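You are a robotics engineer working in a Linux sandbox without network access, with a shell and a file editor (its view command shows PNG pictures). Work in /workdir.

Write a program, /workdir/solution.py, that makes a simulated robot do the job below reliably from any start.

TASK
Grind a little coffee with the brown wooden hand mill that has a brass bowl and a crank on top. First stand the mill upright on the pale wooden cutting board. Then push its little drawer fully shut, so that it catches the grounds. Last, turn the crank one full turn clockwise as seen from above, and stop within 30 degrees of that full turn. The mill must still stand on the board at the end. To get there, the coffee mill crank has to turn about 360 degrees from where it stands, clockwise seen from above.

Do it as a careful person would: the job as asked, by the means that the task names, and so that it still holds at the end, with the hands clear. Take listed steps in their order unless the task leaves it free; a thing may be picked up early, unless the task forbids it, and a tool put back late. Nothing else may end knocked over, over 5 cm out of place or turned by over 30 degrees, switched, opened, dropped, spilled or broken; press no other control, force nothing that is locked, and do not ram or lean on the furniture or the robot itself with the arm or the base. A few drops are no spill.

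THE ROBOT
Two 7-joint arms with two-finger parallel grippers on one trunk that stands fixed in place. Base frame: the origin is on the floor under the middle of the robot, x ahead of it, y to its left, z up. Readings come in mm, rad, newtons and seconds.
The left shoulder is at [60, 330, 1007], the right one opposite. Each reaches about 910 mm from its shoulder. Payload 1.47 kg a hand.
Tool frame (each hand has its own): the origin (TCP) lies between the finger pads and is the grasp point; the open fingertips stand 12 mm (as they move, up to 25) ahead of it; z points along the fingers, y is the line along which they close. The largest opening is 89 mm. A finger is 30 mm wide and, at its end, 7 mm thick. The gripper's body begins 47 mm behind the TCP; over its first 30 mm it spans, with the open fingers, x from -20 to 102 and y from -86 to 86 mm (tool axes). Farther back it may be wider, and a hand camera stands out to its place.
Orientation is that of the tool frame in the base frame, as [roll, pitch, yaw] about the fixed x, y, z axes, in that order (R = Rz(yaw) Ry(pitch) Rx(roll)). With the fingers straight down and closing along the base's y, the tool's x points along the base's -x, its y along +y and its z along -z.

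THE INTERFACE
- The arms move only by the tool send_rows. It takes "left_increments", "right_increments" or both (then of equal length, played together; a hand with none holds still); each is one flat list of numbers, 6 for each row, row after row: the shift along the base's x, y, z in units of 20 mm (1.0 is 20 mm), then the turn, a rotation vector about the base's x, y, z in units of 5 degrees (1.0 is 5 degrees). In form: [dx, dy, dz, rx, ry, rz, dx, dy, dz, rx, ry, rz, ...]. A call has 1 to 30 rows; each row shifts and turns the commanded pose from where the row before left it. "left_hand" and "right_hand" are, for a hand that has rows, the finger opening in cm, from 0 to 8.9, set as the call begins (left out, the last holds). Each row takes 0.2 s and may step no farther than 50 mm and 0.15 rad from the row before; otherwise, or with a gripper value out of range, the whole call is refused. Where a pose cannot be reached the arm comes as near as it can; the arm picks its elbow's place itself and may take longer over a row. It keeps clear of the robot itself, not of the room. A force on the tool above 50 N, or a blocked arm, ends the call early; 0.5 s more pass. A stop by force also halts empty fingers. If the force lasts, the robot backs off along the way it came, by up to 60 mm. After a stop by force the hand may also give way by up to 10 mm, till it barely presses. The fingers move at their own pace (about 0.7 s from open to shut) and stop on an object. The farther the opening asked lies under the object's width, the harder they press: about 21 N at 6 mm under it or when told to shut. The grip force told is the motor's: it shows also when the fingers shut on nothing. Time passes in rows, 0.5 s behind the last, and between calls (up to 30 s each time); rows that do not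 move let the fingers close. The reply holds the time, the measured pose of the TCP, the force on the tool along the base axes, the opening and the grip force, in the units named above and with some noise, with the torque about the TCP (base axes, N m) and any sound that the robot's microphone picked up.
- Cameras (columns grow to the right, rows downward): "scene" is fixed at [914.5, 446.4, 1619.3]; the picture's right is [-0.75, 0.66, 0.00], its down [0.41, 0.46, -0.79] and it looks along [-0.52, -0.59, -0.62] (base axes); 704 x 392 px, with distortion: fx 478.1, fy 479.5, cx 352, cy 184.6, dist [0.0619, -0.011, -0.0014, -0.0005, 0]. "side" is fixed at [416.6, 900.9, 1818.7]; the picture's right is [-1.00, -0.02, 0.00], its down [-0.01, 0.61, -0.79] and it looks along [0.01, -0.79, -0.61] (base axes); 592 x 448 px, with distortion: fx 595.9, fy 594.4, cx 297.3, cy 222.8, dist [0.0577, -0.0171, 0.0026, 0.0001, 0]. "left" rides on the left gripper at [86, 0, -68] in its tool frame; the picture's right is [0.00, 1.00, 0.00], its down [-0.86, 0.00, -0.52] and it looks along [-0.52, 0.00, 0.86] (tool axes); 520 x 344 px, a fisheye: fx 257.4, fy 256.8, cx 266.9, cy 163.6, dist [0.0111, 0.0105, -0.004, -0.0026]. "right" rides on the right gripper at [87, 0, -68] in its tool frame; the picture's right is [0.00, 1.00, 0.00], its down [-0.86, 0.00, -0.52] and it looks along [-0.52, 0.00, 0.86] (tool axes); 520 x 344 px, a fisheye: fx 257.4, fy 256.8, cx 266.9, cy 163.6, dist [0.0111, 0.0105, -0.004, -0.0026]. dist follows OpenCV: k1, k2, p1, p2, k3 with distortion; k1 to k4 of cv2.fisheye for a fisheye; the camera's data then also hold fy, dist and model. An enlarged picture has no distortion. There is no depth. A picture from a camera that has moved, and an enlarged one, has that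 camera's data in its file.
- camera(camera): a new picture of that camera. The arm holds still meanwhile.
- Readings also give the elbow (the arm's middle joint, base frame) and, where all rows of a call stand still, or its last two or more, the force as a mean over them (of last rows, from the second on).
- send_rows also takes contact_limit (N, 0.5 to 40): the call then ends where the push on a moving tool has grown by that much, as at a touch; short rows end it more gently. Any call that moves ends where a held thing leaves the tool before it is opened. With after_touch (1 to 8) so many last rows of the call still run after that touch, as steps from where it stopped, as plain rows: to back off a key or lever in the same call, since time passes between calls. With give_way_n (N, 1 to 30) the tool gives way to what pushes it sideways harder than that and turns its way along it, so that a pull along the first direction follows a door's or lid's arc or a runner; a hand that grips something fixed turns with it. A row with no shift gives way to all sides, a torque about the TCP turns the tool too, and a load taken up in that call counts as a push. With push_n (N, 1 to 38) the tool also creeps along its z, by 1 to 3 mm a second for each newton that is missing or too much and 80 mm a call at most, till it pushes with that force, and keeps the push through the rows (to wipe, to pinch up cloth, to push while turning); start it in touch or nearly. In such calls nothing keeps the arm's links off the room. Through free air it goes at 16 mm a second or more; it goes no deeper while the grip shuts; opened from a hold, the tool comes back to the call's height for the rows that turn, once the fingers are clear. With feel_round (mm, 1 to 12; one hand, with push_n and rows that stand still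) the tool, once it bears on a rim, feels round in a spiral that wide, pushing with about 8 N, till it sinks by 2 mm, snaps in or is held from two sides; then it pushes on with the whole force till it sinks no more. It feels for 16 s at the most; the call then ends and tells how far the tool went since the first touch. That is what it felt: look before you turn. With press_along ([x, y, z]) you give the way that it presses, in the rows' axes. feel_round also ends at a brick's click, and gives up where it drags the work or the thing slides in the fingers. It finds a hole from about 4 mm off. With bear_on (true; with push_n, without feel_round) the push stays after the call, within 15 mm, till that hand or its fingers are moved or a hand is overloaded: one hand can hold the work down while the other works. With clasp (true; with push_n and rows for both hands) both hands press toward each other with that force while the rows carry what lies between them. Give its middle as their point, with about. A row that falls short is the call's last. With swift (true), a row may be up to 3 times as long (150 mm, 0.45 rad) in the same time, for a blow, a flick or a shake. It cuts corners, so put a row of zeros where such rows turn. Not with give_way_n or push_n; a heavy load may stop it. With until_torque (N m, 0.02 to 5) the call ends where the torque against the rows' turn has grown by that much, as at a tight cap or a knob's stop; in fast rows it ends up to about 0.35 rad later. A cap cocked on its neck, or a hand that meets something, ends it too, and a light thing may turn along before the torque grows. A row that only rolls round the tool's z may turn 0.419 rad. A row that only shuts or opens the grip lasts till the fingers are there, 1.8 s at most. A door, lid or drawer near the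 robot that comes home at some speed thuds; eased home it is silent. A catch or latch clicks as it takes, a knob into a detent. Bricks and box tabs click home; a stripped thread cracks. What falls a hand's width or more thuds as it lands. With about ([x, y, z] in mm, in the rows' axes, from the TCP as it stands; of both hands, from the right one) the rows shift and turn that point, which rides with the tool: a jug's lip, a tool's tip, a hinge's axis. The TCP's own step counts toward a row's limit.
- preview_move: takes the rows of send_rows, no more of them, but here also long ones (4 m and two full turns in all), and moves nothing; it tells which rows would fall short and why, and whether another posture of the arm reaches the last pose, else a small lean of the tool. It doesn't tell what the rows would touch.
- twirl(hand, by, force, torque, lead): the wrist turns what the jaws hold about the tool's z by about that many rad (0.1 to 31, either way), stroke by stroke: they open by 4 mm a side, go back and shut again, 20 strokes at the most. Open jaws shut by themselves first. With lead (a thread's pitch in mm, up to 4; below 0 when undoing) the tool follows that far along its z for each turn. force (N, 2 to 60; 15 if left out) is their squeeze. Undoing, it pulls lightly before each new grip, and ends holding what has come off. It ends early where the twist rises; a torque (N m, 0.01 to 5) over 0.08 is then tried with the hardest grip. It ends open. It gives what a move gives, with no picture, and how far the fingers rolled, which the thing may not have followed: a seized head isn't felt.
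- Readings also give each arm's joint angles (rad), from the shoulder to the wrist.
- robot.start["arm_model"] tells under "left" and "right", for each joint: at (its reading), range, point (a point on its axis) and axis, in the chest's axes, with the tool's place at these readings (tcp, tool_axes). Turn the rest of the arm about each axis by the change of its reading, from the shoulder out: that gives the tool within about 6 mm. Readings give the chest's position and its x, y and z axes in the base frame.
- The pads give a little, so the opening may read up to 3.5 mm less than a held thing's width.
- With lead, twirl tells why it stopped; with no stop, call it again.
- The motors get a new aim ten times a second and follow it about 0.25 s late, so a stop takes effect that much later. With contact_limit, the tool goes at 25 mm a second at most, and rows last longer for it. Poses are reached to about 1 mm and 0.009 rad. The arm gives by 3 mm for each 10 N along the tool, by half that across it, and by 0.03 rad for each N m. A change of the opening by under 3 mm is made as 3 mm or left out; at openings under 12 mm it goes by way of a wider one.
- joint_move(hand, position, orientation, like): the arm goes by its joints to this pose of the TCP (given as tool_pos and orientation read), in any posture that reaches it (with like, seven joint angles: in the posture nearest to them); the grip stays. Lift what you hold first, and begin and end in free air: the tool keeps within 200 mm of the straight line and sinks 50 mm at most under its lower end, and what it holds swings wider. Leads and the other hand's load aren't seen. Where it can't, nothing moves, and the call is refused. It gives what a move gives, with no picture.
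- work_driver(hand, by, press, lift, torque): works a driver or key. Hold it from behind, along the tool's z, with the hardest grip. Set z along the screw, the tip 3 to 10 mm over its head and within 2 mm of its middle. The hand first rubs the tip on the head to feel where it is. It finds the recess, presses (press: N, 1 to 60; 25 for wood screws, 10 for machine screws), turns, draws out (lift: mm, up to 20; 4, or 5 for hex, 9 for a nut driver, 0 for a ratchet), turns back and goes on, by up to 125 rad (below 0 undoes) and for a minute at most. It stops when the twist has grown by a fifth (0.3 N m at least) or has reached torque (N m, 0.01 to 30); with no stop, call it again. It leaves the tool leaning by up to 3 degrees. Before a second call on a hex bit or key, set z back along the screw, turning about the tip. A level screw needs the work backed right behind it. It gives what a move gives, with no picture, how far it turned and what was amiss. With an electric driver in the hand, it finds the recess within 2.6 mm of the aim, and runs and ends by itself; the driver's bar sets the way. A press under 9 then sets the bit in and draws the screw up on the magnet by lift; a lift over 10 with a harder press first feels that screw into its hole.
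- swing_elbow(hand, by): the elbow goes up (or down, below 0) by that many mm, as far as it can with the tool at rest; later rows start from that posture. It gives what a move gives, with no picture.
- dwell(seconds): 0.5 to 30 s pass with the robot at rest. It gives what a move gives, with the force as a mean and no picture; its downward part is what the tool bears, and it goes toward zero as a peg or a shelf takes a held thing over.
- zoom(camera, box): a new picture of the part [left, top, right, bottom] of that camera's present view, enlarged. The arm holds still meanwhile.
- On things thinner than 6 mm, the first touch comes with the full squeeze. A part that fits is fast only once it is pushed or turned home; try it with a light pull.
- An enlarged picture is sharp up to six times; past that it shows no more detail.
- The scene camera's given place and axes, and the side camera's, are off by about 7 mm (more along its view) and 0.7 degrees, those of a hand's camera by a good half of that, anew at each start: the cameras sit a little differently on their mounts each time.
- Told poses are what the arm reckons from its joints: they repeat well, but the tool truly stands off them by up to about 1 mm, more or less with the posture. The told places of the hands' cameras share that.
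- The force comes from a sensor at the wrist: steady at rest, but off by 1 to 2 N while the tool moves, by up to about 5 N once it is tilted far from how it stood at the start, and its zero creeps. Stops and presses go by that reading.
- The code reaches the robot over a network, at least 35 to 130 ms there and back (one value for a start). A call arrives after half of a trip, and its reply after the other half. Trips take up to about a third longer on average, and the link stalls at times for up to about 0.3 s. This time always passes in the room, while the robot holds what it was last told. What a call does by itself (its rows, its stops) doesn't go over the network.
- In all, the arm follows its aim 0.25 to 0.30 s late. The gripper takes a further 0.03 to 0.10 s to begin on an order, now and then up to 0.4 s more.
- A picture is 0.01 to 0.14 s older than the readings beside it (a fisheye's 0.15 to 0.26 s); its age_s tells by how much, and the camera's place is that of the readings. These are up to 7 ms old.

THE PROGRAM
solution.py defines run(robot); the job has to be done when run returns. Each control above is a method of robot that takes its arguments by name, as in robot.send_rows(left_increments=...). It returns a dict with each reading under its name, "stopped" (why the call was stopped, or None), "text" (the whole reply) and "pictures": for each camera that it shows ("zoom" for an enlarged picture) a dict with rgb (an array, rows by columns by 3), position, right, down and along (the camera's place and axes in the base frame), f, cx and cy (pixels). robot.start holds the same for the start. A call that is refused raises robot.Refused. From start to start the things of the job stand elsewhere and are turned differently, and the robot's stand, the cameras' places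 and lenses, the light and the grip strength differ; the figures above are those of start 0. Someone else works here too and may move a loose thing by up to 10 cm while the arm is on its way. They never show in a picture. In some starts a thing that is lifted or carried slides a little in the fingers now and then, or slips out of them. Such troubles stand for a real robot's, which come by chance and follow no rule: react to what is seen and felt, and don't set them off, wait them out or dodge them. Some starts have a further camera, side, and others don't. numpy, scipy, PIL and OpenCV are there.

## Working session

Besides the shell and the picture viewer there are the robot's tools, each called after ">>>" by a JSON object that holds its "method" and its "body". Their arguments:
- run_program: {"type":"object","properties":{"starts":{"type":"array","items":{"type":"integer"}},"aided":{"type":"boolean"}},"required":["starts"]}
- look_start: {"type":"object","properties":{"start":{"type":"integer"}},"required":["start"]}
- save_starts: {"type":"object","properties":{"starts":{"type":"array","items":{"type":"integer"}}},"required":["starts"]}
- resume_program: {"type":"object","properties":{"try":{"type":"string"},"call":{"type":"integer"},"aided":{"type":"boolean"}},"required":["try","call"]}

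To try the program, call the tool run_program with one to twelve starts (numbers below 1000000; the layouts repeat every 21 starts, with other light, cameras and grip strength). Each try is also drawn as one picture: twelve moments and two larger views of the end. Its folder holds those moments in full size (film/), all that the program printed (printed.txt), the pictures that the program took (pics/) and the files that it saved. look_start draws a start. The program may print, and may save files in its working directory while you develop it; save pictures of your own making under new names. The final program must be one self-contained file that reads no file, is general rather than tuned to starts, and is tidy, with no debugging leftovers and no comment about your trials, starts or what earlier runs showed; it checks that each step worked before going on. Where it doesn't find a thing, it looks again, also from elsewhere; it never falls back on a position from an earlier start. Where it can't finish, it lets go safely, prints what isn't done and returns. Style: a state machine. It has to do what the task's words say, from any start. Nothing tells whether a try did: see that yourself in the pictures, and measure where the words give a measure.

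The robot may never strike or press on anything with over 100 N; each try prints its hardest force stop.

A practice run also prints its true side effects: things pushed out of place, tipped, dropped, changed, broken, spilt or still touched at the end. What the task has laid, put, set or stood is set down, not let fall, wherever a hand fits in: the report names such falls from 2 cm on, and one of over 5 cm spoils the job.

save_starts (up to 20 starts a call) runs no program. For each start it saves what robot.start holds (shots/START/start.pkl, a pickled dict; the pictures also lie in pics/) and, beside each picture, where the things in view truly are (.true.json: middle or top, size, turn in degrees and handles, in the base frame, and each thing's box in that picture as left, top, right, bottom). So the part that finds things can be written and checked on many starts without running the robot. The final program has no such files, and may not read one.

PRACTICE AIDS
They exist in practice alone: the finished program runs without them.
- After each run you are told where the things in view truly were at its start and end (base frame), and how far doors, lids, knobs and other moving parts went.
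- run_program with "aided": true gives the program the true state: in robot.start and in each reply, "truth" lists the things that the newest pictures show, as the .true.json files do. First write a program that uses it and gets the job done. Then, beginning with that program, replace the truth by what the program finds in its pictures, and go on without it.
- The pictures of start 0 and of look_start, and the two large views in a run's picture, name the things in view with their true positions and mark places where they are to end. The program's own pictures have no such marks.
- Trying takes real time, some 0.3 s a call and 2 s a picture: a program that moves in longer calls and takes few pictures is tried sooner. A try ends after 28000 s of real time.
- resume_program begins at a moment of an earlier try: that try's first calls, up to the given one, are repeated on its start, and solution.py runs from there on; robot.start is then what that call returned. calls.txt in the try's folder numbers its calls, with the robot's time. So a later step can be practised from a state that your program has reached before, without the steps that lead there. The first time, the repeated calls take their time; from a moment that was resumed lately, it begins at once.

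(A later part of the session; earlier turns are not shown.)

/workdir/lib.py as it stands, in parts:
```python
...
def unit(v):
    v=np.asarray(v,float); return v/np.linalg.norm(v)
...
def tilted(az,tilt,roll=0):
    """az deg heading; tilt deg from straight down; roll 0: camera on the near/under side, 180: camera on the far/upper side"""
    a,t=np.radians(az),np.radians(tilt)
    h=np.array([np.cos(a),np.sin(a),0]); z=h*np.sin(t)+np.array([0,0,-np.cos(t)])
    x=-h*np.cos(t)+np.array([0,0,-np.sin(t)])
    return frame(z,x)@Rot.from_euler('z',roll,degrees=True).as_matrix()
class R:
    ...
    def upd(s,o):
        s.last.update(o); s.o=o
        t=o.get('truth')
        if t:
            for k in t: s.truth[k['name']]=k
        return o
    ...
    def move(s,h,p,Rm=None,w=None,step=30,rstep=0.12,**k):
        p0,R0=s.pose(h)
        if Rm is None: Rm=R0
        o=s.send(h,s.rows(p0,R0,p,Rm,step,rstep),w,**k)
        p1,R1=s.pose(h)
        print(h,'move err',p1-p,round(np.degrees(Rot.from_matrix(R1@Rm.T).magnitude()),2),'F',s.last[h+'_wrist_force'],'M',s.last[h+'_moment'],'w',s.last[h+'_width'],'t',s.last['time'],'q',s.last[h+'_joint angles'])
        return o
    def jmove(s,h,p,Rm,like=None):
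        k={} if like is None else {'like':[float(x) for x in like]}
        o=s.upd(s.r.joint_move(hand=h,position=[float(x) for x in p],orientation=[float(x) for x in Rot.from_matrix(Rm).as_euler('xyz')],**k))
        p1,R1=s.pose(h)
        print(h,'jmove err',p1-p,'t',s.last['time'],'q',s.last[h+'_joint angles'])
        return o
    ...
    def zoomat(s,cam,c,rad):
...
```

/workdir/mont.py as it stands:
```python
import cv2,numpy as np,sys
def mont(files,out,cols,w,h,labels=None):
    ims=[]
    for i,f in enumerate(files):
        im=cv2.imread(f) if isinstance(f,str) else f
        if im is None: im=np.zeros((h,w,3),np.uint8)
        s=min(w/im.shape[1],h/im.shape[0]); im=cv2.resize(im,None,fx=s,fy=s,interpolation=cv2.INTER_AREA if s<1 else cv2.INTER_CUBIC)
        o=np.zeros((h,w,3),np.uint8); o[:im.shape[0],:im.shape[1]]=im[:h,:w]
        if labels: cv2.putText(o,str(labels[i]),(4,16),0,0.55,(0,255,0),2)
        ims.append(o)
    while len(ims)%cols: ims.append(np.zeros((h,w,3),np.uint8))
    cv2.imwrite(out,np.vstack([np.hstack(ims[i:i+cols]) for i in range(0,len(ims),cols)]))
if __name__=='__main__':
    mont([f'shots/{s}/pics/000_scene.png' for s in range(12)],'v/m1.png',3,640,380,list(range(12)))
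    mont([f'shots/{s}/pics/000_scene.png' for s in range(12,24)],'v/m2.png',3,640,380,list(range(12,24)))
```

View /workdir/v/a.png

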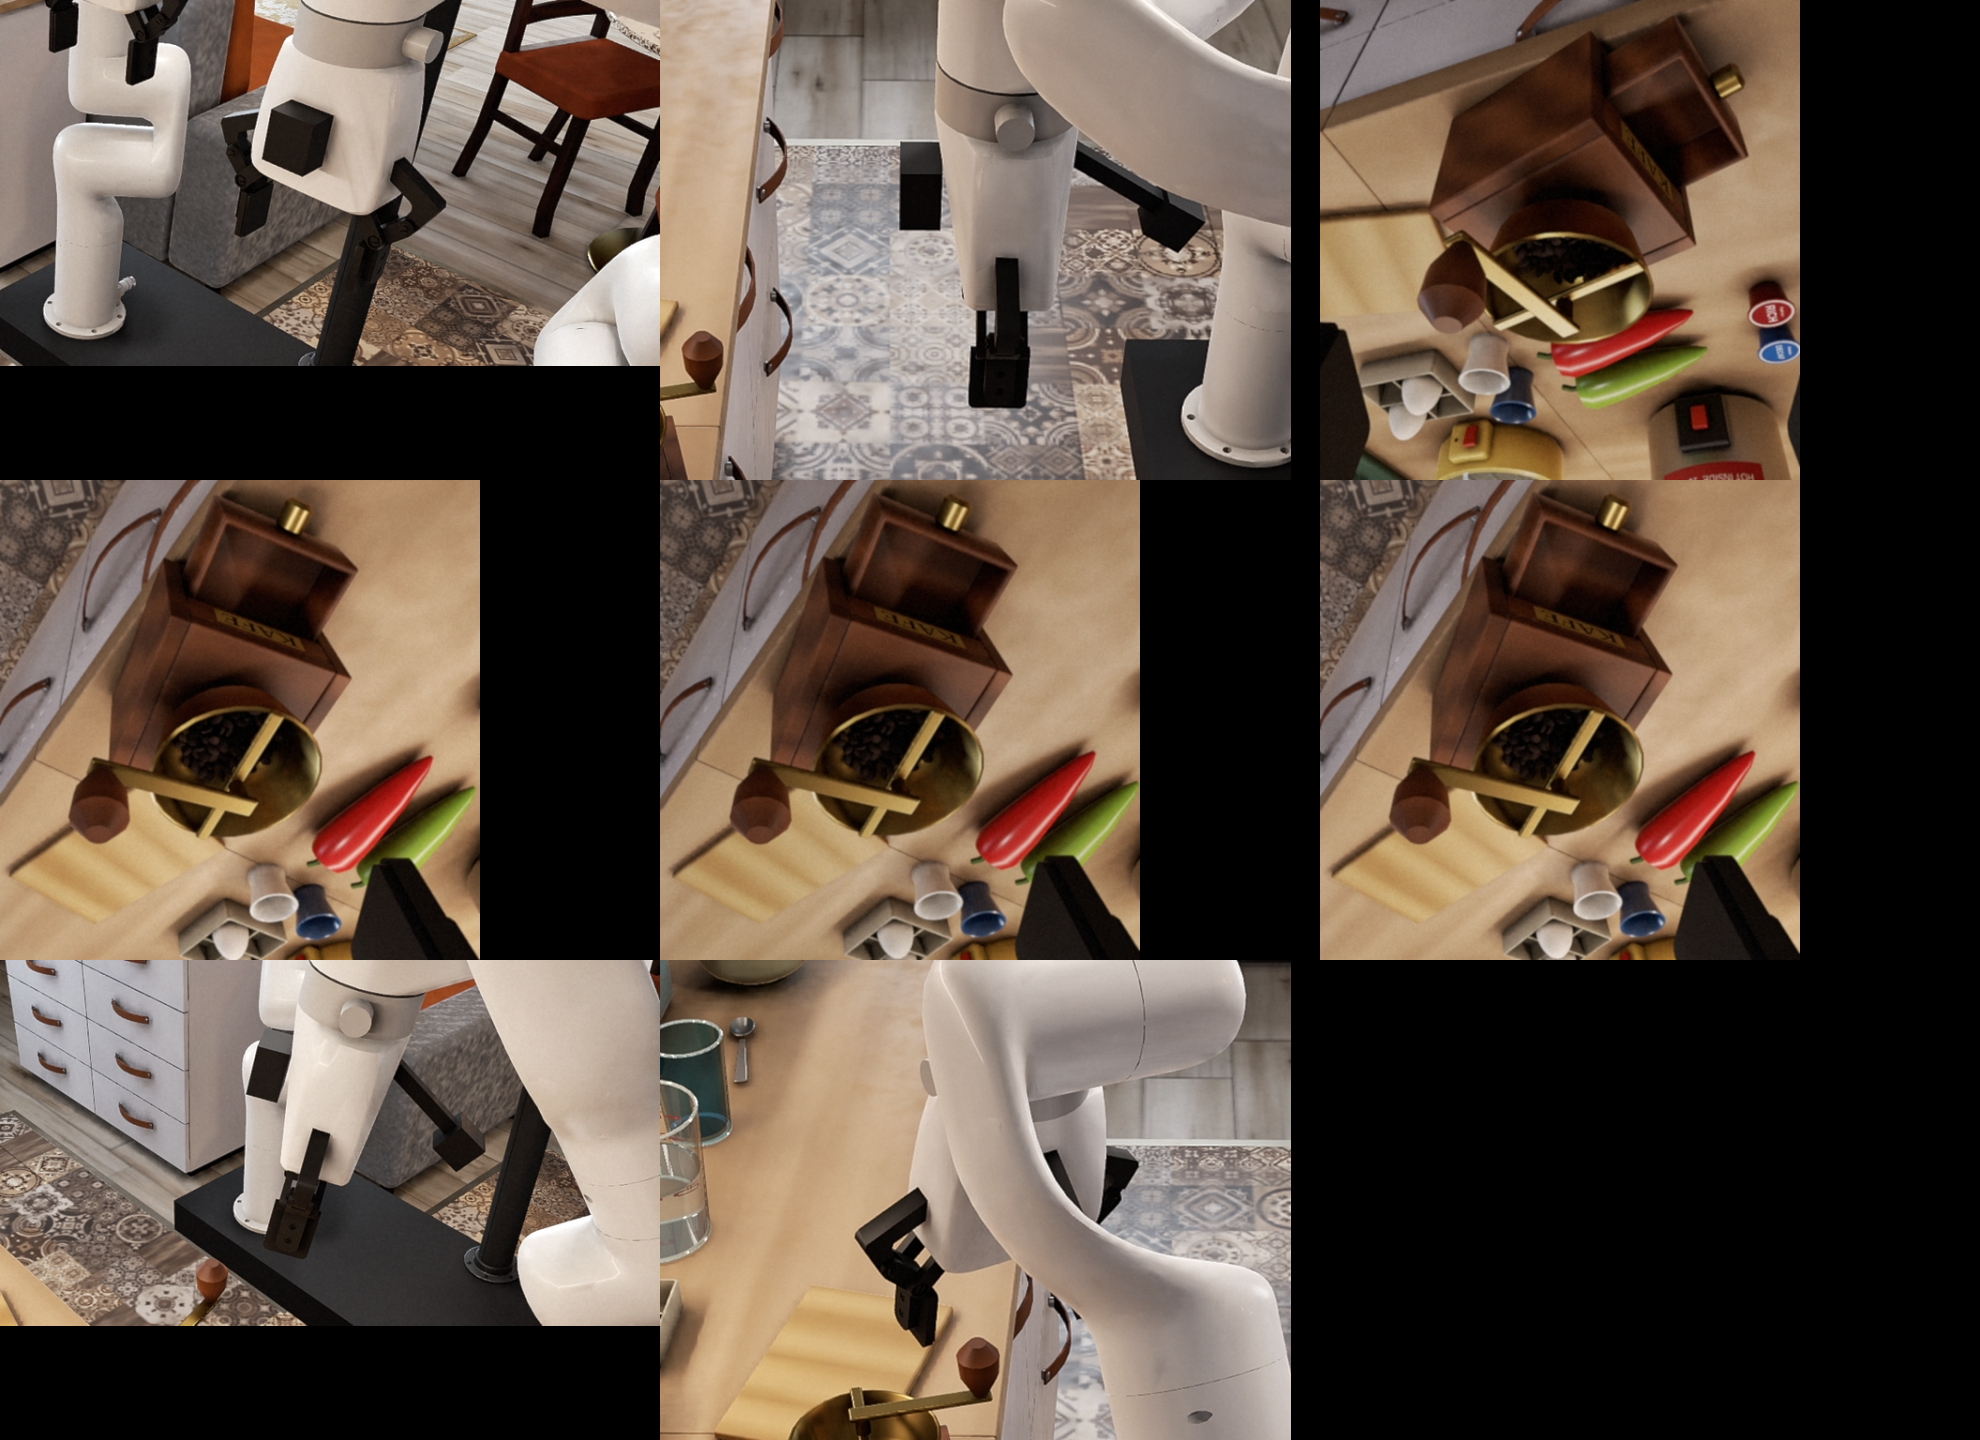

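```bash
cd /workdir; cat > geo.py <<'E'
import json,numpy as np,cv2
from scipy.optimize import least_squares
from scipy.spatial.transform import Rotation as Rot
# points picked in the montage (scale known), mill frame: x crank, -y drawer
def cam(f):
    j=json.load(open(f)); return j
V=[('runs/003_start0/pics/001_zoom',(615,68,-165),900/704,(0,0)),
   ('runs/003_start0/pics/002_zoom',(615,68,-165),640/450,(900,0)),
   ('runs/003_start1/pics/001_zoom',(662,12,2),900/704,(0,640)),
   ('runs/003_start1/pics/002_zoom',(662,12,2),640/450,(900,640))]
names=['H','dw','dh','dz0','dy','kz','ky','ktop','bz','br','cz','cr']
x0=[95,45,58,3,110,35,128,205,149,50,165,84]
def P(n,g):
    H=g['H']
    return {'TFL':(-60,-60,H),'TFR':(60,-60,H),'TBL':(-60,60,H),'TBR':(60,60,H),'BFL':(-60,-60,0),'BBL':(-60,60,0),'BFR':(60,-60,0),
    'DTL':(-g['dw'],-g['dy'],g['dh']),'DTR':(g['dw'],-g['dy'],g['dh']),'DBL':(-g['dw'],-g['dy'],g['dz0']),'DBR':(g['dw'],-g['dy'],g['dz0']),
    'DK':(0,-g['ky'],g['kz']),'KT':(78,0,g['ktop']),'BF':(0,-g['br'],g['bz']),'BB':(0,g['br'],g['bz'])}[n]
obs=[{'TFL':(469,358),'TBL':(292,267),'TFR':(571,221),'BFL':(463,457),'BBL':(308,362),'DTL':(551,426),'DTR':(628,321),'DBL':(546,469),'DK':(608,404),'KT':(509,28),'BF':(505,222),'BB':(363,150)},
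{'TFL':(1240,445),'TFR':(1502,399),'TBL':(1218,274),'BFL':(1263,584),'DTL':(1288,574),'DTR':(1498,538),'DK':(1403,618),'KT':(1506,119),'BF':(1356,320),'BB':(1332,185)},
{'TFL':(313,926),'TFR':(513,978),'TBR':(561,841),'BFR':(499,1083),'DTL':(307,1043),'DTR':(462,1085),'DBR':(456,1124),'DBL':(307,1084),'DK':(372,1099),'KT':(586,765),'BF':(423,873),'BB':(469,763)},
{'TFL':(1254,1077),'TFR':(1488,1002),'TBL':(1150,915),'BBL':(1157,1053),'BFL':(1254,1216),'DTL':(1325,1207),'DTR':(1507,1141),'DBL':(1327,1263),'DBR':(1501,1199),'DK':(1433,1228),'KT':(1477,719),'BF':(1366,941),'BB':(1272,811)}]
def proj(j,pose,dr,pts):
    a=np.radians(pose[2]); Rm=np.array([[np.cos(a),-np.sin(a),0],[np.sin(a),np.cos(a),0],[0,0,1]])
    W=np.array(pts,float)@Rm.T+[pose[0],pose[1],935]
    C=np.array([j['right'],j['down'],j['along']]); d=Rot.from_rotvec(dr[:3]).apply((W-j['position'])@C.T+dr[3:])
    return np.c_[j['cx']+j['f']*d[:,0]/d[:,2],j['cy']+j['f']*d[:,1]/d[:,2]]
def res(x):
    g=dict(zip(names,x)); r=[]
    for i,(f,pose,s,off) in enumerate(V):
        j=cam(f+'.json'); dr=x[len(names)+6*i:][:6]
        uv=proj(j,pose,dr,[P(n,g) for n in obs[i]])
        r+=list((uv-(np.array(list(obs[i].values()))-off)/s).ravel())
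        r+=list(dr[:3]/0.012)+list(dr[3:]/8)
    return np.array(r)
s=least_squares(res,np.r_[x0,np.zeros(24)]); print(dict(zip(names,s.x.round(1))),np.std(s.fun)); print(s.x[len(names):].reshape(4,6).round(3))
ims=[]
for i,(f,pose,sc,off) in enumerate(V):
    j=cam(f+'.json'); dr=s.x[len(names)+6*i:][:6]; im=cv2.resize(cv2.imread(f+'.png'),None,fx=2.5,fy=2.5,interpolation=cv2.INTER_CUBIC)
    im=(255*(im/255.)**0.7).astype(np.uint8)
    t=np.linspace(0,2*np.pi,80)
    for cx,r,z,col in [(0,50,145,(0,255,0)),(0,44,122,(255,0,0)),(0,30,98,(255,255,0)),(78,14,191,(0,255,0)),(78,5,205,(255,0,0)),(78,5,166,(255,0,0))]:
        uv=(proj(j,pose,dr,np.c_[cx+r*np.cos(t),r*np.sin(t),z+0*t])+.5)*2.5-.5
        cv2.polylines(im,[uv.astype(np.int32)],True,col,1)
    uv=(proj(j,pose,dr,[(-6,-6,164),(84,-6,164),(84,6,164),(-6,6,164)])+.5)*2.5-.5; cv2.polylines(im,[uv.astype(np.int32)],True,(255,0,255),1)
    c=(proj(j,pose,dr,[(0,-10,110)])[0]*2.5).astype(int)
    x,y=max(0,c[0]-450),max(0,c[1]-480)
    ims.append(im[y:y+900,x:x+950])
from mont import mont
mont(ims,'v/a.png',2,950,900)
E
python3 geo.py
```

```text
{'H': np.float64(94.5), 'dw': np.float64(46.2), 'dh': np.float64(53.4), 'dz0': np.float64(13.4), 'dy': np.float64(109.2), 'kz': np.float64(32.0), 'ky': np.float64(123.9), 'ktop': np.float64(209.9), 'bz': np.float64(147.0), 'br': np.float64(49.5), 'cz': np.float64(1606.5), 'cr': np.float64(-514.2)} 1.3048540525212646
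[[-5.0000e-03 -1.9000e-02  1.0000e-03  5.1200e+00 -1.0656e+01  9.9740e+00]
 [-1.0000e-02  6.0000e-03 -1.0000e-03  6.4800e+00 -8.0390e+00  1.6850e+01]
 [ 5.0000e-03 -9.0000e-03  6.0000e-03  5.0680e+00 -2.3820e+00 -1.1874e+01]
 [-2.0000e-03 -6.0000e-03 -9.0000e-03  1.9500e+00 -7.1610e+00  4.5830e+00]]
```

View /workdir/v/a.png

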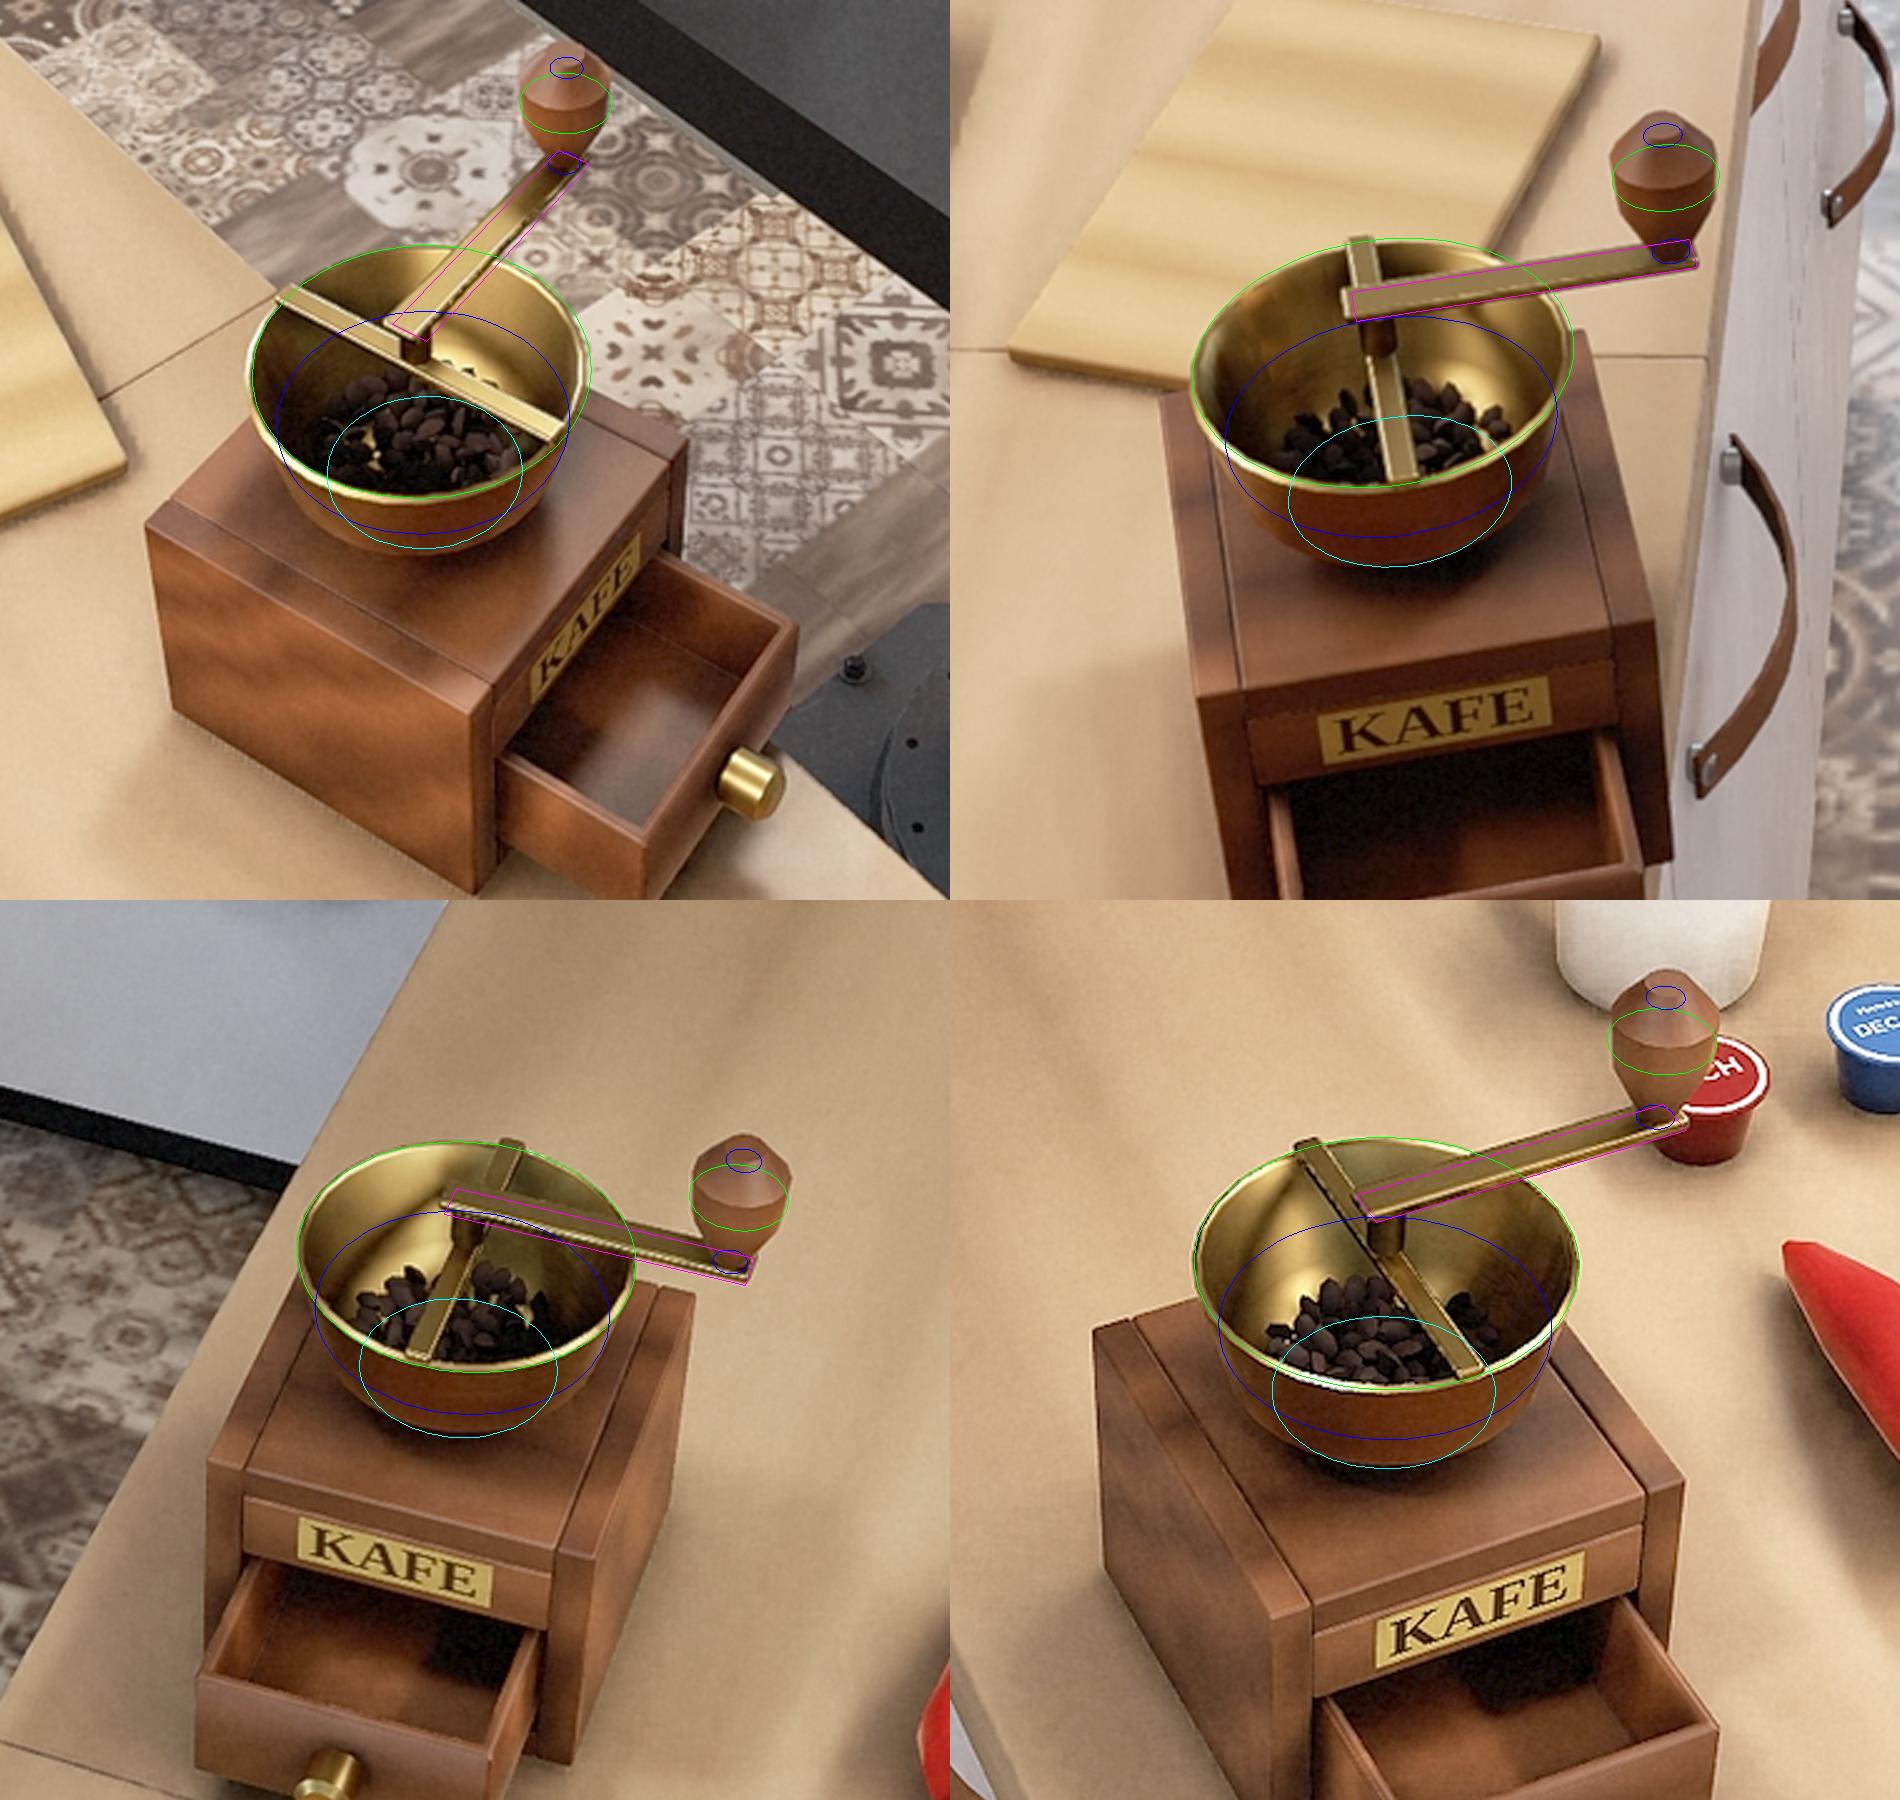

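```bash
cd /workdir; cat >> lib.py <<'E'
def axrot(a,t):
    K=np.array([[0,-a[2],a[1]],[a[2],0,-a[0]],[-a[1],a[0],0]]); return np.eye(3)+np.sin(t)*K+(1-np.cos(t))*K@K
class Kin:
    def __init__(s,start,h):
        m=start['arm_model'][h]; C=np.array(start['chest axes'],float).T; c=np.array(start['chest position'])
        s.at=np.array(m['at']); s.lo,s.hi=np.array(m['range']).T
        s.pt=np.array(m['point'])@C.T+c; s.ax=np.array([unit(a) for a in m['axis']])@C.T
        s.tcp=C@m['tcp']+c; s.R=Rot.from_matrix(C@np.array(m['tool_axes']).T).as_matrix()
    def fk(s,q):
        Rm=np.eye(3); t=np.zeros(3); P=[];A=[]
        for i in range(7):
            P.append(Rm@s.pt[i]+t); A.append(Rm@s.ax[i])
            r=axrot(s.ax[i],q[i]-s.at[i]); t=t+Rm@(s.pt[i]-r@s.pt[i]); Rm=Rm@r
        return Rm@s.tcp+t,Rm@s.R,np.array(P),np.array(A)
    def ik(s,p,Rm,q0,pref=None,it=80,mg=0.1):
        q=np.array(q0,float)
        for k in range(it):
            p1,R1,P,A=s.fk(q)
            e=np.r_[(p-p1)/300,Rot.from_matrix(Rm@R1.T).as_rotvec()]
            if np.linalg.norm(e)<1e-3 and (pref is None or k>it//2): return q,True
            J=np.vstack([np.cross(A,p1-P).T/300,A.T])
            Ji=J.T@np.linalg.inv(J@J.T+(1e-4+0.05*min(e@e,1))*np.eye(6))
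            dq=Ji@e
            if pref is not None and k<it//2: dq+=(np.eye(7)-Ji@J)@(0.3*np.array([1,1,1,0,1,0,0])*(pref-q))
            q=np.clip(q+dq*min(1,0.4/np.abs(dq).max()),s.lo+mg,s.hi-mg)
        return q,False
    def best(s,p,Rm):
        p=np.asarray(p,float); d=p-s.pt[0]; az=np.arctan2(d[1],d[0])*s.ax[0][2]; out=[]
        for q7 in(-2.4,0,2.4):
            q0=np.array([az,0.3,0,1.5,0,1.2,q7]); q,ok=s.ik(p,Rm,q0,q0)
            if ok: out.append((np.sum((q-q0)[[0,2,4]]**2),q))
        return min(out,key=lambda a:a[0])[1] if out else None
E
cat > k1.py <<'E'
from lib import *
st=pickle.load(open('shots/0/start.pkl','rb'))
K=Kin(st,'left')
print(K.fk([1.133, -0.211, -0.548, 1.541, -0.166, 1.527, -2.925])[0], K.fk([2.906, -1.054, -0.726, 1.047, -1.522, 2.356, -3.061])[0])
for z in (1050,1140):
  for tilt in (0,15,30,45,60,75,90):
    for roll in (0,90,180):
        best=None
        for r in range(600,920,10):
            q=K.best([60+r*np.cos(.6),330-r*np.sin(.6),z],tilted(-34.4,tilt,roll))
            if q is None: break
            best=(r,q)
        print(z,tilt,roll,best)
E
python3 k1.py
```

```text
[ 471.35  130.03 1229.91] [ 519.55  120.58 1240.84]
1050 0 0 None
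1050 0 90 (650, array([ 0.6 ,  0.78, -0.  ,  0.67,  0.  ,  1.69,  1.57]))
1050 0 180 (650, array([ 0.6 ,  0.78, -0.  ,  0.68,  0.  ,  1.69, -0.  ]))
1050 15 0 None
1050 15 90 (730, array([ 0.6 ,  0.91, -0.  ,  0.52,  0.  ,  1.45,  1.57]))
1050 15 180 (730, array([ 0.6 ,  0.91, -0.  ,  0.52,  0.  ,  1.45, -0.  ]))
1050 30 0 None
1050 30 90 (800, array([ 0.6 ,  1.01, -0.  ,  0.47,  0.  ,  1.14,  1.57]))
1050 30 180 (800, array([ 0.6 ,  1.01, -0.  ,  0.47,  0.  ,  1.14, -0.  ]))
1050 45 0 None
1050 45 90 (850, array([0.6 , 0.99, 0.  , 0.68, 0.  , 0.69, 1.57]))
1050 45 180 (850, array([ 0.6 ,  0.99,  0.  ,  0.68,  0.  ,  0.69, -0.  ]))
1050 60 0 (880, array([ 0.71,  1.03, -0.23,  0.78,  0.36,  0.3 ,  2.95]))
1050 60 90 (890, array([0.6 , 1.13, 0.  , 0.59, 0.  , 0.37, 1.57]))
1050 60 180 (890, array([ 0.6 ,  1.13,  0.  ,  0.59,  0.  ,  0.37, -0.  ]))
1050 75 0 None
1050 75 90 (900, array([ 0.6 ,  1.19,  0.  ,  0.68,  0.  , -0.04,  1.57]))
1050 75 180 (900, array([ 0.6 ,  1.19,  0.  ,  0.68,  0.  , -0.04, -0.  ]))
1050 90 0 None
1050 90 90 (890, array([ 0.6 ,  1.31, -0.  ,  0.65, -0.  , -0.39,  1.57]))
1050 90 180 (890, array([ 0.6 ,  1.31,  0.  ,  0.65, -0.  , -0.39,  0.  ]))
1140 0 0 None
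1140 0 90 (600, array([ 0.6 ,  0.68, -0.  ,  0.55,  0.  ,  1.91,  1.57]))
1140 0 180 (600, array([ 0.6 ,  0.68, -0.  ,  0.55,  0.  ,  1.9 , -0.  ]))
1140 15 0 None
1140 15 90 (680, array([ 0.6 ,  0.73, -0.  ,  0.57,  0.  ,  1.58,  1.57]))
1140 15 180 (680, array([ 0.6 ,  0.72, -0.  ,  0.57,  0.  ,  1.58, -0.  ]))
1140 30 0 None
1140 30 90 (760, array([ 0.6 ,  0.87, -0.  ,  0.45,  0.  ,  1.3 ,  1.57]))
1140 30 180 (760, array([ 0.6 ,  0.87, -0.  ,  0.46,  0.  ,  1.3 , -0.  ]))
1140 45 0 None
1140 45 90 (820, array([0.6 , 0.85, 0.  , 0.65, 0.  , 0.85, 1.57]))
1140 45 180 (820, array([ 0.6 ,  0.85,  0.  ,  0.66,  0.  ,  0.85, -0.  ]))
1140 60 0 (600, array([ 0.36, -0.13,  0.26,  2.23,  0.23, -0.  ,  2.95]))
1140 60 90 (870, array([0.6 , 1.01, 0.  , 0.56, 0.  , 0.53, 1.57]))
1140 60 180 (870, array([ 0.6 ,  1.01,  0.  ,  0.56,  0.  ,  0.52, -0.  ]))
1140 75 0 None
1140 75 90 (890, array([0.6 , 1.06, 0.  , 0.65, 0.  , 0.12, 1.57]))
1140 75 180 (890, array([ 0.6 ,  1.06,  0.  ,  0.65,  0.  ,  0.12, -0.  ]))
1140 90 0 None
1140 90 90 (890, array([ 0.6 ,  1.19,  0.  ,  0.6 , -0.  , -0.23,  1.57]))
1140 90 180 (890, array([ 0.6 ,  1.19,  0.  ,  0.6 , -0.  , -0.23, -0.  ]))
```

```bash
cd /workdir; cat >> lib.py <<'E'
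def millframe(b):
    m=b.truth['hand coffee mill']; a=np.radians(m['yaw'])
    return np.array([m['centre'][0],m['centre'][1],m['foot_top_z'][0]]),axrot([0,0,1],a)
def goto(b,h,p,Rm):
    q=Kin(b.r.start,h).best(p,Rm); print('ik',q)
    return b.jmove(h,p,Rm,q)
def show(b,cam='scene',rad=170):
    o,M=millframe(b); z=b.zoomat(cam,o+[0,0,110],rad)
    for k in ('hand coffee mill','coffee mill drawer','coffee mill crank','fruit board'):
        t=b.truth.get(k)
        if t: print('   T',k,t['centre'],t.get('yaw'),t.get('tilt'),t.get('now'))
    return z
E
cat > exp2.py <<'E'
def run(robot):
    b=R(robot); o,M=millframe(b)
    b.move('right',[301,-350,1280])
    Rm=tilted(-10,90,180)
    goto(b,'left',np.array([400,200,1180.]),Rm)
    b.move('left',[400,200,970],Rm)
    z=b.zoomat('left',o+[0,0,110],115); pickle.dump(z,open('side.pkl','wb'))
    # drawer push
    Rm=tilted(-5,60,180)
    ax=-M[:,1]
    p=o+ax*175+[0,0,45]
    b.move('left',p,Rm,w=0)
    b.move('left',o+ax*150+[0,0,45],Rm,step=5)
    for d in range(145,84,-5):
        b.move('left',o+ax*d+[0,0,45],Rm,step=2.5)
        b.upd(robot.dwell(seconds=0.5)); print(d,b.last['left_wrist_force'],b.o['text'].split('\n')[-1][:100])
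        if d%15==10: show(b,'side')
    b.move('left',o+ax*175+[0,0,45],Rm)
    show(b,'side')
    o,M=millframe(b)
    b.move('left',o+ax*175+[0,0,280],Rm)
    # crank push
    Rm=tilted(-5,10,180)
    def cp(a,r=78): return o+M@[r*np.cos(np.radians(a)),r*np.sin(np.radians(a)),0]
    p=cp(0)+M[:,1]*45
    b.move('left',p+[0,0,280],Rm)
    b.move('left',p+[0,0,210],Rm)
    b.upd(robot.dwell(seconds=0.5)); print(b.last['left_wrist_force'])
    for d in range(35,-10,-5):
        b.move('left',cp(0)+M[:,1]*d+[0,0,210],Rm,step=2.5)
        if d%15==10: show(b,'side')
    b.move('left',p+[0,0,280],Rm)
    show(b,'side')
E
cat lib.py exp2.py > solution.py
```

```text
(no output)
```

>>> {"method": "run_program", "body": {"starts": [7], "aided": true}}

```text
start 7: the program ran to its end; ended at 72 s after 66 calls; force stops 0; side effects: none; picture: runs/005_start7/film.png
truly, at the start (base frame, mm): hand coffee mill middle [613.0, 176.0, 1009.0], turned -87.0 degrees; fruit board middle [576.0, -95.0, 939.0], turned -97.0 degrees; coffee mill drawer middle [553.0, 173.0, 964.0], slid to 50.0 (shut 0.0, open 70.0); coffee mill crank middle [617.0, 111.0, 1119.0], turned to -0.0 degrees (shut 0.0, open 360.0)
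truly, at the end (base frame, mm): hand coffee mill middle [631.0, 176.0, 1009.0], turned -86.0 degrees; fruit board middle [576.0, -95.0, 939.0], turned -97.0 degrees; coffee mill drawer middle [621.0, 175.0, 964.0], slid to -0.0 (shut 0.0, open 70.0); coffee mill crank middle [635.0, 111.0, 1119.0], turned to 0.1 degrees (shut 0.0, open 360.0); coffee capsule middle [800.0, 130.0, 948.0], turned 0.0 degrees; coffee cup middle [830.0, 239.0, 967.0], turned 90.0 degrees; sweet pepper middle [795.0, -12.0, 962.0], turned -90.0 degrees; coffee capsule middle [870.0, 130.0, 948.0], turned 0.0 degrees; sweet pepper middle [865.0, -12.0, 962.0], turned -90.0 degrees; mug middle [830.0, 379.0, 981.0], turned 90.0 degrees; egg cup middle [795.0, -160.0, 958.0], turned 0.0 degrees; pepper roaster switch middle [946.0, 30.0, 979.0], turned to -8.0 degrees (shut -8.0, open 8.0); dishcloth drawer middle [689.0, 75.0, 753.0], slid to 0.0 (shut 0.0, open 377.0)
truly, parts that move: coffee mill drawer slides from 0 (shut) to 70 (open) mm: 50 at the start, -0 to 50 on the way, -0 at the end; coffee mill crank turns from 0 (shut) to 360 (open) degrees: -0 at the start, -0 to 0.1 on the way, 0.1 at the end; dishcloth drawer slides from 0 (shut) to 377 (open) mm: 0 at the start, 0 to 0 on the way, 0 at the end; pepper roaster switch turns from -8 (shut) to 8 (open) degrees: -8 at the start, -8 to -8 on the way, -8 at the end
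 3.053]
[-0.9, 0.7, -0.7]
left move err [-102.66   34.07   63.4 ] 25.12 F [-0.8, 0.7, -0.8] M [-0.09, -0.17, -0.06] w 0.0 t 55.1 q [-2.356, -0.824, 1.377, 0.592, -1.857, -1.66, 3.065]
left move err [-95.77  34.72  58.5 ] 24.68 F [-0.5, 0.9, -1.1] M [-0.11, -0.16, -0.08] w 0.0 t 57.2 q [-2.33, -0.829, 1.375, 0.648, -1.864, -1.646, 3.032]
left move err [-88.58  34.37  53.7 ] 23.99 F [-0.7, 0.5, -0.9] M [-0.07, -0.15, -0.04] w 0.0 t 59.2 q [-2.368, -0.84, 1.389, 0.595, -1.845, -1.66, 3.054]
   T hand coffee mill [631.0, 176.0, 1009.0] -86.0 0 None
   T coffee mill drawer [621.0, 175.0, 964.0] None None -0.0
   T coffee mill crank [635.0, 111.0, 1119.0] None None 0.1
   T fruit board [576.0, -95.0, 939.0] -97.0 0 None
left move err [-82.29  34.81  48.6 ] 23.3 F [-0.7, 1.0, -1.0] M [-0.12, -0.17, -0.08] w 0.0 t 61.4 q [-2.391, -0.846, 1.405, 0.571, -1.841, -1.667, 3.065]
left move err [-75.6   34.36  44.2 ] 22.91 F [-0.6, 0.8, -1.0] M [-0.1, -0.16, -0.06] w 0.0 t 63.5 q [-2.375, -0.852, 1.405, 0.604, -1.845, -1.66, 3.053]
left move err [-69.72  34.61  39.1 ] 22.22 F [-0.6, 0.9, -1.0] M [-0.12, -0.15, -0.07] w 0.0 t 65.5 q [-2.386, -0.86, 1.41, 0.595, -1.838, -1.665, 3.056]
   T hand coffee mill [631.0, 176.0, 1009.0] -86.0 0 None
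   T coffee mill drawer [621.0, 175.0, 964.0] None None -0.0
   T coffee mill crank [635.0, 111.0, 1119.0] None None 0.1
   T fruit board [576.0, -95.0, 939.0] -97.0 0 None
left move err [-63.63  33.86  34.2 ] 21.55 F [-0.5, 0.6, -1.0] M [-0.08, -0.13, -0.06] w 0.0 t 67.7 q [-2.403, -0.867, 1.421, 0.576, -1.829, -1.672, 3.058]
left move err [-58.04  34.31  28.5 ] 20.81 F [-0.5, 1.0, -0.7] M [-0.11, -0.12, -0.06] w 0.0 t 70.0 q [-2.393, -0.876, 1.421, 0.6, -1.833, -1.672, 3.046]
left move err [-53.15  34.66  28.6 ] 20.81 F [-0.5, 0.9, -0.6] M [-0.11, -0.1, -0.07] w 0.0 t 70.8 q [-2.393, -0.876, 1.421, 0.6, -1.833, -1.672, 3.046]
   T hand coffee mill [631.0, 176.0, 1009.0] -86.0 0 None
   T coffee mill drawer [621.0, 175.0, 964.0] None None -0.0
   T coffee mill crank [635.0, 111.0, 1119.0] None None 0.1
   T fruit board [576.0, -95.0, 939.0] -97.0 0 None
left move err [-103.03   31.17  -41.4 ] 20.81 F [-0.7, 1.1, -0.6] M [-0.14, -0.14, -0.08] w 0.0 t 71.7 q [-2.393, -0.876, 1.421, 0.6, -1.833, -1.672, 3.046]
   T hand coffee mill [631.0, 176.0, 1009.0] -86.0 0 None
   T coffee mill drawer [621.0, 175.0, 964.0] None None -0.0
   T coffee mill crank [635.0, 111.0, 1119.0] None None 0.1
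   T fruit board [576.0, -95.0, 939.0] -97.0 0 None
```

```bash
cd /workdir; cut -c1-200 runs/005_start7/printed.txt | grep -v "T fruit\|T coffee mill crank" | head -60;  python3 -c "
from mont import *
import glob
f=sorted(glob.glob('runs/005_start7/pics/*zoom*.png'));print(f)
mont(f[:6],'v/a.png',3,660,560)"
```

```text
right move err [0.  0.4 0. ] 0.06 F [-0.5, -0.4, -0.1] M [0.07, -0.06, -0.01] w 88.9 t 2.4 q [0.658, -0.562, -0.346, 1.538, -0.213, 2.128, -2.894]
ik [ 0.59 -1.16 -0.21  2.84 -2.08  0.37  1.91]
solution.py:107: UserWarning: Gimbal lock detected. Setting third angle to zero since it is not possible to uniquely determine all angles.
  goto(b,'left',np.array([400,200,1180.]),Rm)
left jmove err [ 0.1 -0.3  0. ] t 8.2 q [0.593, -1.155, -0.206, 2.845, -2.082, 0.384, 1.918]
left move err [ 0.6 -0.2  0.3] 0.35 F [-1.7, 2.5, -2.4] M [-0.03, -0.35, -0.32] w 88.9 t 10.5 q [0.276, -0.75, 0.422, 3.161, -2.597, 0.838, 3.063]
left move err [-0.24  0.16  0.  ] 0.14 F [-1.4, 1.8, -1.7] M [-0.13, -0.32, -0.21] w 0.0 t 12.6 q [0.019, -0.586, 0.346, 2.737, -2.051, 0.106, 2.327]
left move err [-1.11 -0.15  0.  ] 0.23 F [-3.4, 1.0, -1.6] M [-0.12, -0.3, -0.22] w 0.0 t 14.6 q [0.056, -0.475, 0.291, 2.663, -2.135, 0.15, 2.368]
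left move err [-0.1  -0.11  0.6 ] 0.29 F [-3.3, 0.5, -0.7] M [-0.13, -0.33, -0.25] w 0.0 t 15.8 q [0.052, -0.456, 0.293, 2.649, -2.131, 0.164, 2.365]
145 [-2.8, 0.7, 0.4] chest axes: [[1.0, 0.0, 0.0001], [0.0, 1.0, 0.0], [-0.0001, 0.0, 1.0]]
   T hand coffee mill [613.0, 176.0, 1009.0] -87.0 0 None
   T coffee mill drawer [561.0, 173.0, 964.0] None None 41.5
left move err [-0.59  0.33 -0.1 ] 0.19 F [-4.0, 3.0, 0.9] M [-0.14, -0.41, -0.2] w 0.0 t 18.2 q [0.065, -0.433, 0.276, 2.635, -2.162, 0.169, 2.382]
140 [-3.7, 2.7, 0.9] chest axes: [[1.0, 0.0, 0.0001], [0.0, 1.0, 0.0], [-0.0001, 0.0, 1.0]]
left move err [0.51 0.07 0.1 ] 0.13 F [-3.6, 3.3, -0.6] M [-0.12, -0.33, -0.17] w 0.0 t 20.5 q [0.066, -0.408, 0.269, 2.616, -2.169, 0.173, 2.382]
135 [-3.3, 1.9, -0.1] chest axes: [[1.0, 0.0, 0.0001], [0.0, 1.0, 0.0], [-0.0001, 0.0, 1.0]]
left move err [-0.58  0.2  -0.4 ] 0.39 F [-2.9, 1.1, -0.1] M [-0.15, -0.37, -0.29] w 0.0 t 22.6 q [0.07, -0.393, 0.26, 2.604, -2.182, 0.176, 2.395]
130 [-2.8, 1.1, 0.4] chest axes: [[1.0, 0.0, 0.0001], [0.0, 1.0, 0.0], [-0.0001, 0.0, 1.0]]
   T hand coffee mill [613.0, 176.0, 1009.0] -87.0 0 None
   T coffee mill drawer [576.0, 174.0, 964.0] None None 26.4
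left move err [ 0.13  0.54 -0.4 ] 0.37 F [-3.8, 2.5, -0.9] M [-0.12, -0.31, -0.21] w 0.0 t 25.1 q [0.072, -0.372, 0.255, 2.587, -2.189, 0.18, 2.393]
125 [-3.3, 2.5, -1.5] chest axes: [[1.0, 0.0, 0.0001], [0.0, 1.0, 0.0], [-0.0001, 0.0, 1.0]]
left move err [ 0.24 -0.02  0.  ] 0.3 F [-3.6, 2.5, -1.4] M [-0.11, -0.32, -0.17] w 0.0 t 27.2 q [0.084, -0.353, 0.241, 2.573, -2.222, 0.188, 2.412]
120 [-3.6, 2.9, -1.3] chest axes: [[1.0, 0.0, 0.0001], [0.0, 1.0, 0.0], [-0.0001, 0.0, 1.0]]
left move err [-0.16 -0.38  0.1 ] 0.31 F [-3.7, 2.8, -0.8] M [-0.15, -0.34, -0.23] w 0.0 t 29.3 q [0.087, -0.335, 0.236, 2.557, -2.234, 0.192, 2.417]
115 [-2.7, 2.3, 0.6] chest axes: [[1.0, 0.0, 0.0001], [0.0, 1.0, 0.0], [-0.0001, 0.0, 1.0]]
   T hand coffee mill [613.0, 176.0, 1009.0] -87.0 0 None
   T coffee mill drawer [592.0, 175.0, 964.0] None None 10.8
left move err [-0.55 -0.44 -0.1 ] 0.54 F [-3.7, 0.9, -0.4] M [-0.13, -0.35, -0.23] w 0.0 t 31.5 q [0.077, -0.318, 0.234, 2.539, -2.218, 0.18, 2.395]
110 [-3.6, 0.5, -0.5] chest axes: [[1.0, 0.0, 0.0001], [0.0, 1.0, 0.0], [-0.0001, 0.0, 1.0]]
left move err [-0.04  0.7   0.4 ] 0.33 F [-3.8, 1.2, -1.4] M [-0.13, -0.31, -0.23] w 0.0 t 33.8 q [0.084, -0.3, 0.225, 2.527, -2.236, 0.19, 2.412]
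105 [-3.5, 1.6, -1.5] chest axes: [[1.0, 0.0, 0.0001], [0.0, 1.0, 0.0], [-0.0001, 0.0, 1.0]]
left move err [-0.24 -0.17  1.4 ] 0.29 F [-5.9, 2.0, 1.6] M [-0.12, -0.37, -0.21] w 0.0 t 36.0 q [0.086, -0.286, 0.22, 2.512, -2.243, 0.195, 2.416]
100 [-5.8, 2.3, 2.0] chest axes: [[1.0, 0.0, 0.0002], [0.0, 1.0, 0.0], [-0.0002, 0.0, 1.0]]
   T hand coffee mill [616.0, 176.0, 1009.0] -87.0 0 None
   T coffee mill drawer [606.0, 175.0, 964.0] None None -0.0
left move err [-0.03 -0.53  2.2 ] 0.56 F [-6.5, 2.4, 4.2] M [-0.13, -0.46, -0.21] w 0.0 t 38.4 q [0.093, -0.269, 0.213, 2.496, -2.267, 0.199, 2.426]
95 [-6.3, 2.0, 4.0] chest axes: [[1.0, 0.0, 0.0002], [0.0, 1.0, 0.0], [-0.0002, 0.0, 1.0]]
left move err [-0.12 -0.69  1.7 ] 0.12 F [-6.8, 1.2, 6.0] M [-0.13, -0.48, -0.23] w 0.0 t 40.7 q [0.086, -0.25, 0.213, 2.478, -2.246, 0.194, 2.407]
90 [-6.9, 1.2, 5.9] chest axes: [[1.0, 0.0, 0.0003], [0.0, 1.0, 0.0001], [-0.0003, -0.0001, 1.0]]
left move err [-0.22 -0.05  0.7 ] 0.16 F [-7.4, 1.1, 6.7] M [-0.13, -0.45, -0.23] w 0.0 t 43.0 q [0.091, -0.23, 0.204, 2.464, -2.269, 0.199, 2.423]
85 [-7.7, 1.2, 6.6] chest axes: [[1.0, 0.0, 0.0003], [0.0, 1.0, 0.0001], [-0.0003, -0.0001, 1.0]]
   T hand coffee mill [631.0, 176.0, 1009.0] -86.0 0 None
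   T coffee mill drawer [621.0, 175.0, 964.0] None None -0.0
left move err [ 1.16  0.76 -6.3 ] 0.64 F [-1.4, 1.6, -1.7] M [-0.11, -0.31, -0.21] w 0.0 t 45.4 q [0.012, -0.565, 0.358, 2.733, -2.065, 0.115, 2.349]
   T hand coffee mill [631.0, 176.0, 1009.0] -86.0 0 None
   T coffee mill drawer [621.0, 175.0, 964.0] None None -0.0
left move err [0.16 0.36 0.8 ] 0.59 F [-1.1, 1.5, -1.4] M [-0.11, -0.28, -0.18] w 0.0 t 48.0 q [-1.018, -0.873, 0.66, 1.969, -2.128, -0.96, 2.585]
left move err [-115.63   33.17   -0.7 ] 25.81 F [-0.7, 0.9, -1.0] M [-0.11, -0.16, -0.08] w 0.0 t 50.3 q [-2.332, -0.813, 1.367, 0.613, -1.869, -1.651, 3.058]
left move err [-114.63   33.47   68.1 ] 25.81 F [-0.8, 0.7, -0.5] M [-0.08, -0.14, -0.06] w 0.0 t 52.0 q [-2.328, -0.815, 1.365, 0.621, -1.871, -1.648, 3.053]
[-0.9, 0.7, -0.7]
left move err [-102.66   34.07   63.4 ] 25.12 F [-0.8, 0.7, -0.8] M [-0.09, -0.17, -0.06] w 0.0 t 55.1 q [-2.356, -0.824, 1.377, 0.592, -1.857, -1.66, 3.065]
left move err [-95.77  34.72  58.5 ] 24.68 F [-0.5, 0.9, -1.1] M [-0.11, -0.16, -0.08] w 0.0 t 57.2 q [-2.33, -0.829, 1.375, 0.648, -1.864, -1.646, 3.032]
left move err [-88.58  34.37  53.7 ] 23.99 F [-0.7, 0.5, -0.9] M [-0.07, -0.15, -0.04] w 0.0 t 59.2 q [-2.368, -0.84, 1.389, 0.595, -1.845, -1.66, 3.054]
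   T hand coffee mill [631.0, 176.0, 1009.0] -86.0 0 None
   T coffee mill drawer [621.0, 175.0, 964.0] None None -0.0
left move err [-82.29  34.81  48.6 ] 23.3 F [-0.7, 1.0, -1.0] M [-0.12, -0.17, -0.08] w 0.0 t 61.4 q [-2.391, -0.846, 1.405, 0.571, -1.841, -1.667, 3.065]
left move err [-75.6   34.36  44.2 ] 22.91 F [-0.6, 0.8, -1.0] M [-0.1, -0.16, -0.06] w 0.0 t 63.5 q [-2.375, -0.852, 1.405, 0.604, -1.845, -1.66, 3.053]
left move err [-69.72  34.61  39.1 ] 22.22 F [-0.6, 0.9, -1.0] M [-0.12, -0.15, -0.07] w 0.0 t 65.5 q [-2.386, -0.86, 1.41, 0.595, -1.838, -1.665, 3.056]
   T hand coffee mill [631.0, 176.0, 1009.0] -86.0 0 None
['runs/005_start7/pics/006_zoom.png', 'runs/005_start7/pics/012_zoom.png', 'runs/005_start7/pics/020_zoom.png', 'runs/005_start7/pics/028_zoom.png', 'runs/005_start7/pics/037_zoom.png', 'runs/005_start7/pics/045_zoom.png', 'runs/005_start7/pics/047_zoom.png', 'runs/005_start7/pics/060_zoom.png', 'runs/005_start7/pics/068_zoom.png', 'runs/005_start7/pics/075_zoom.png', 'runs/005_start7/pics/078_zoom.png']
```

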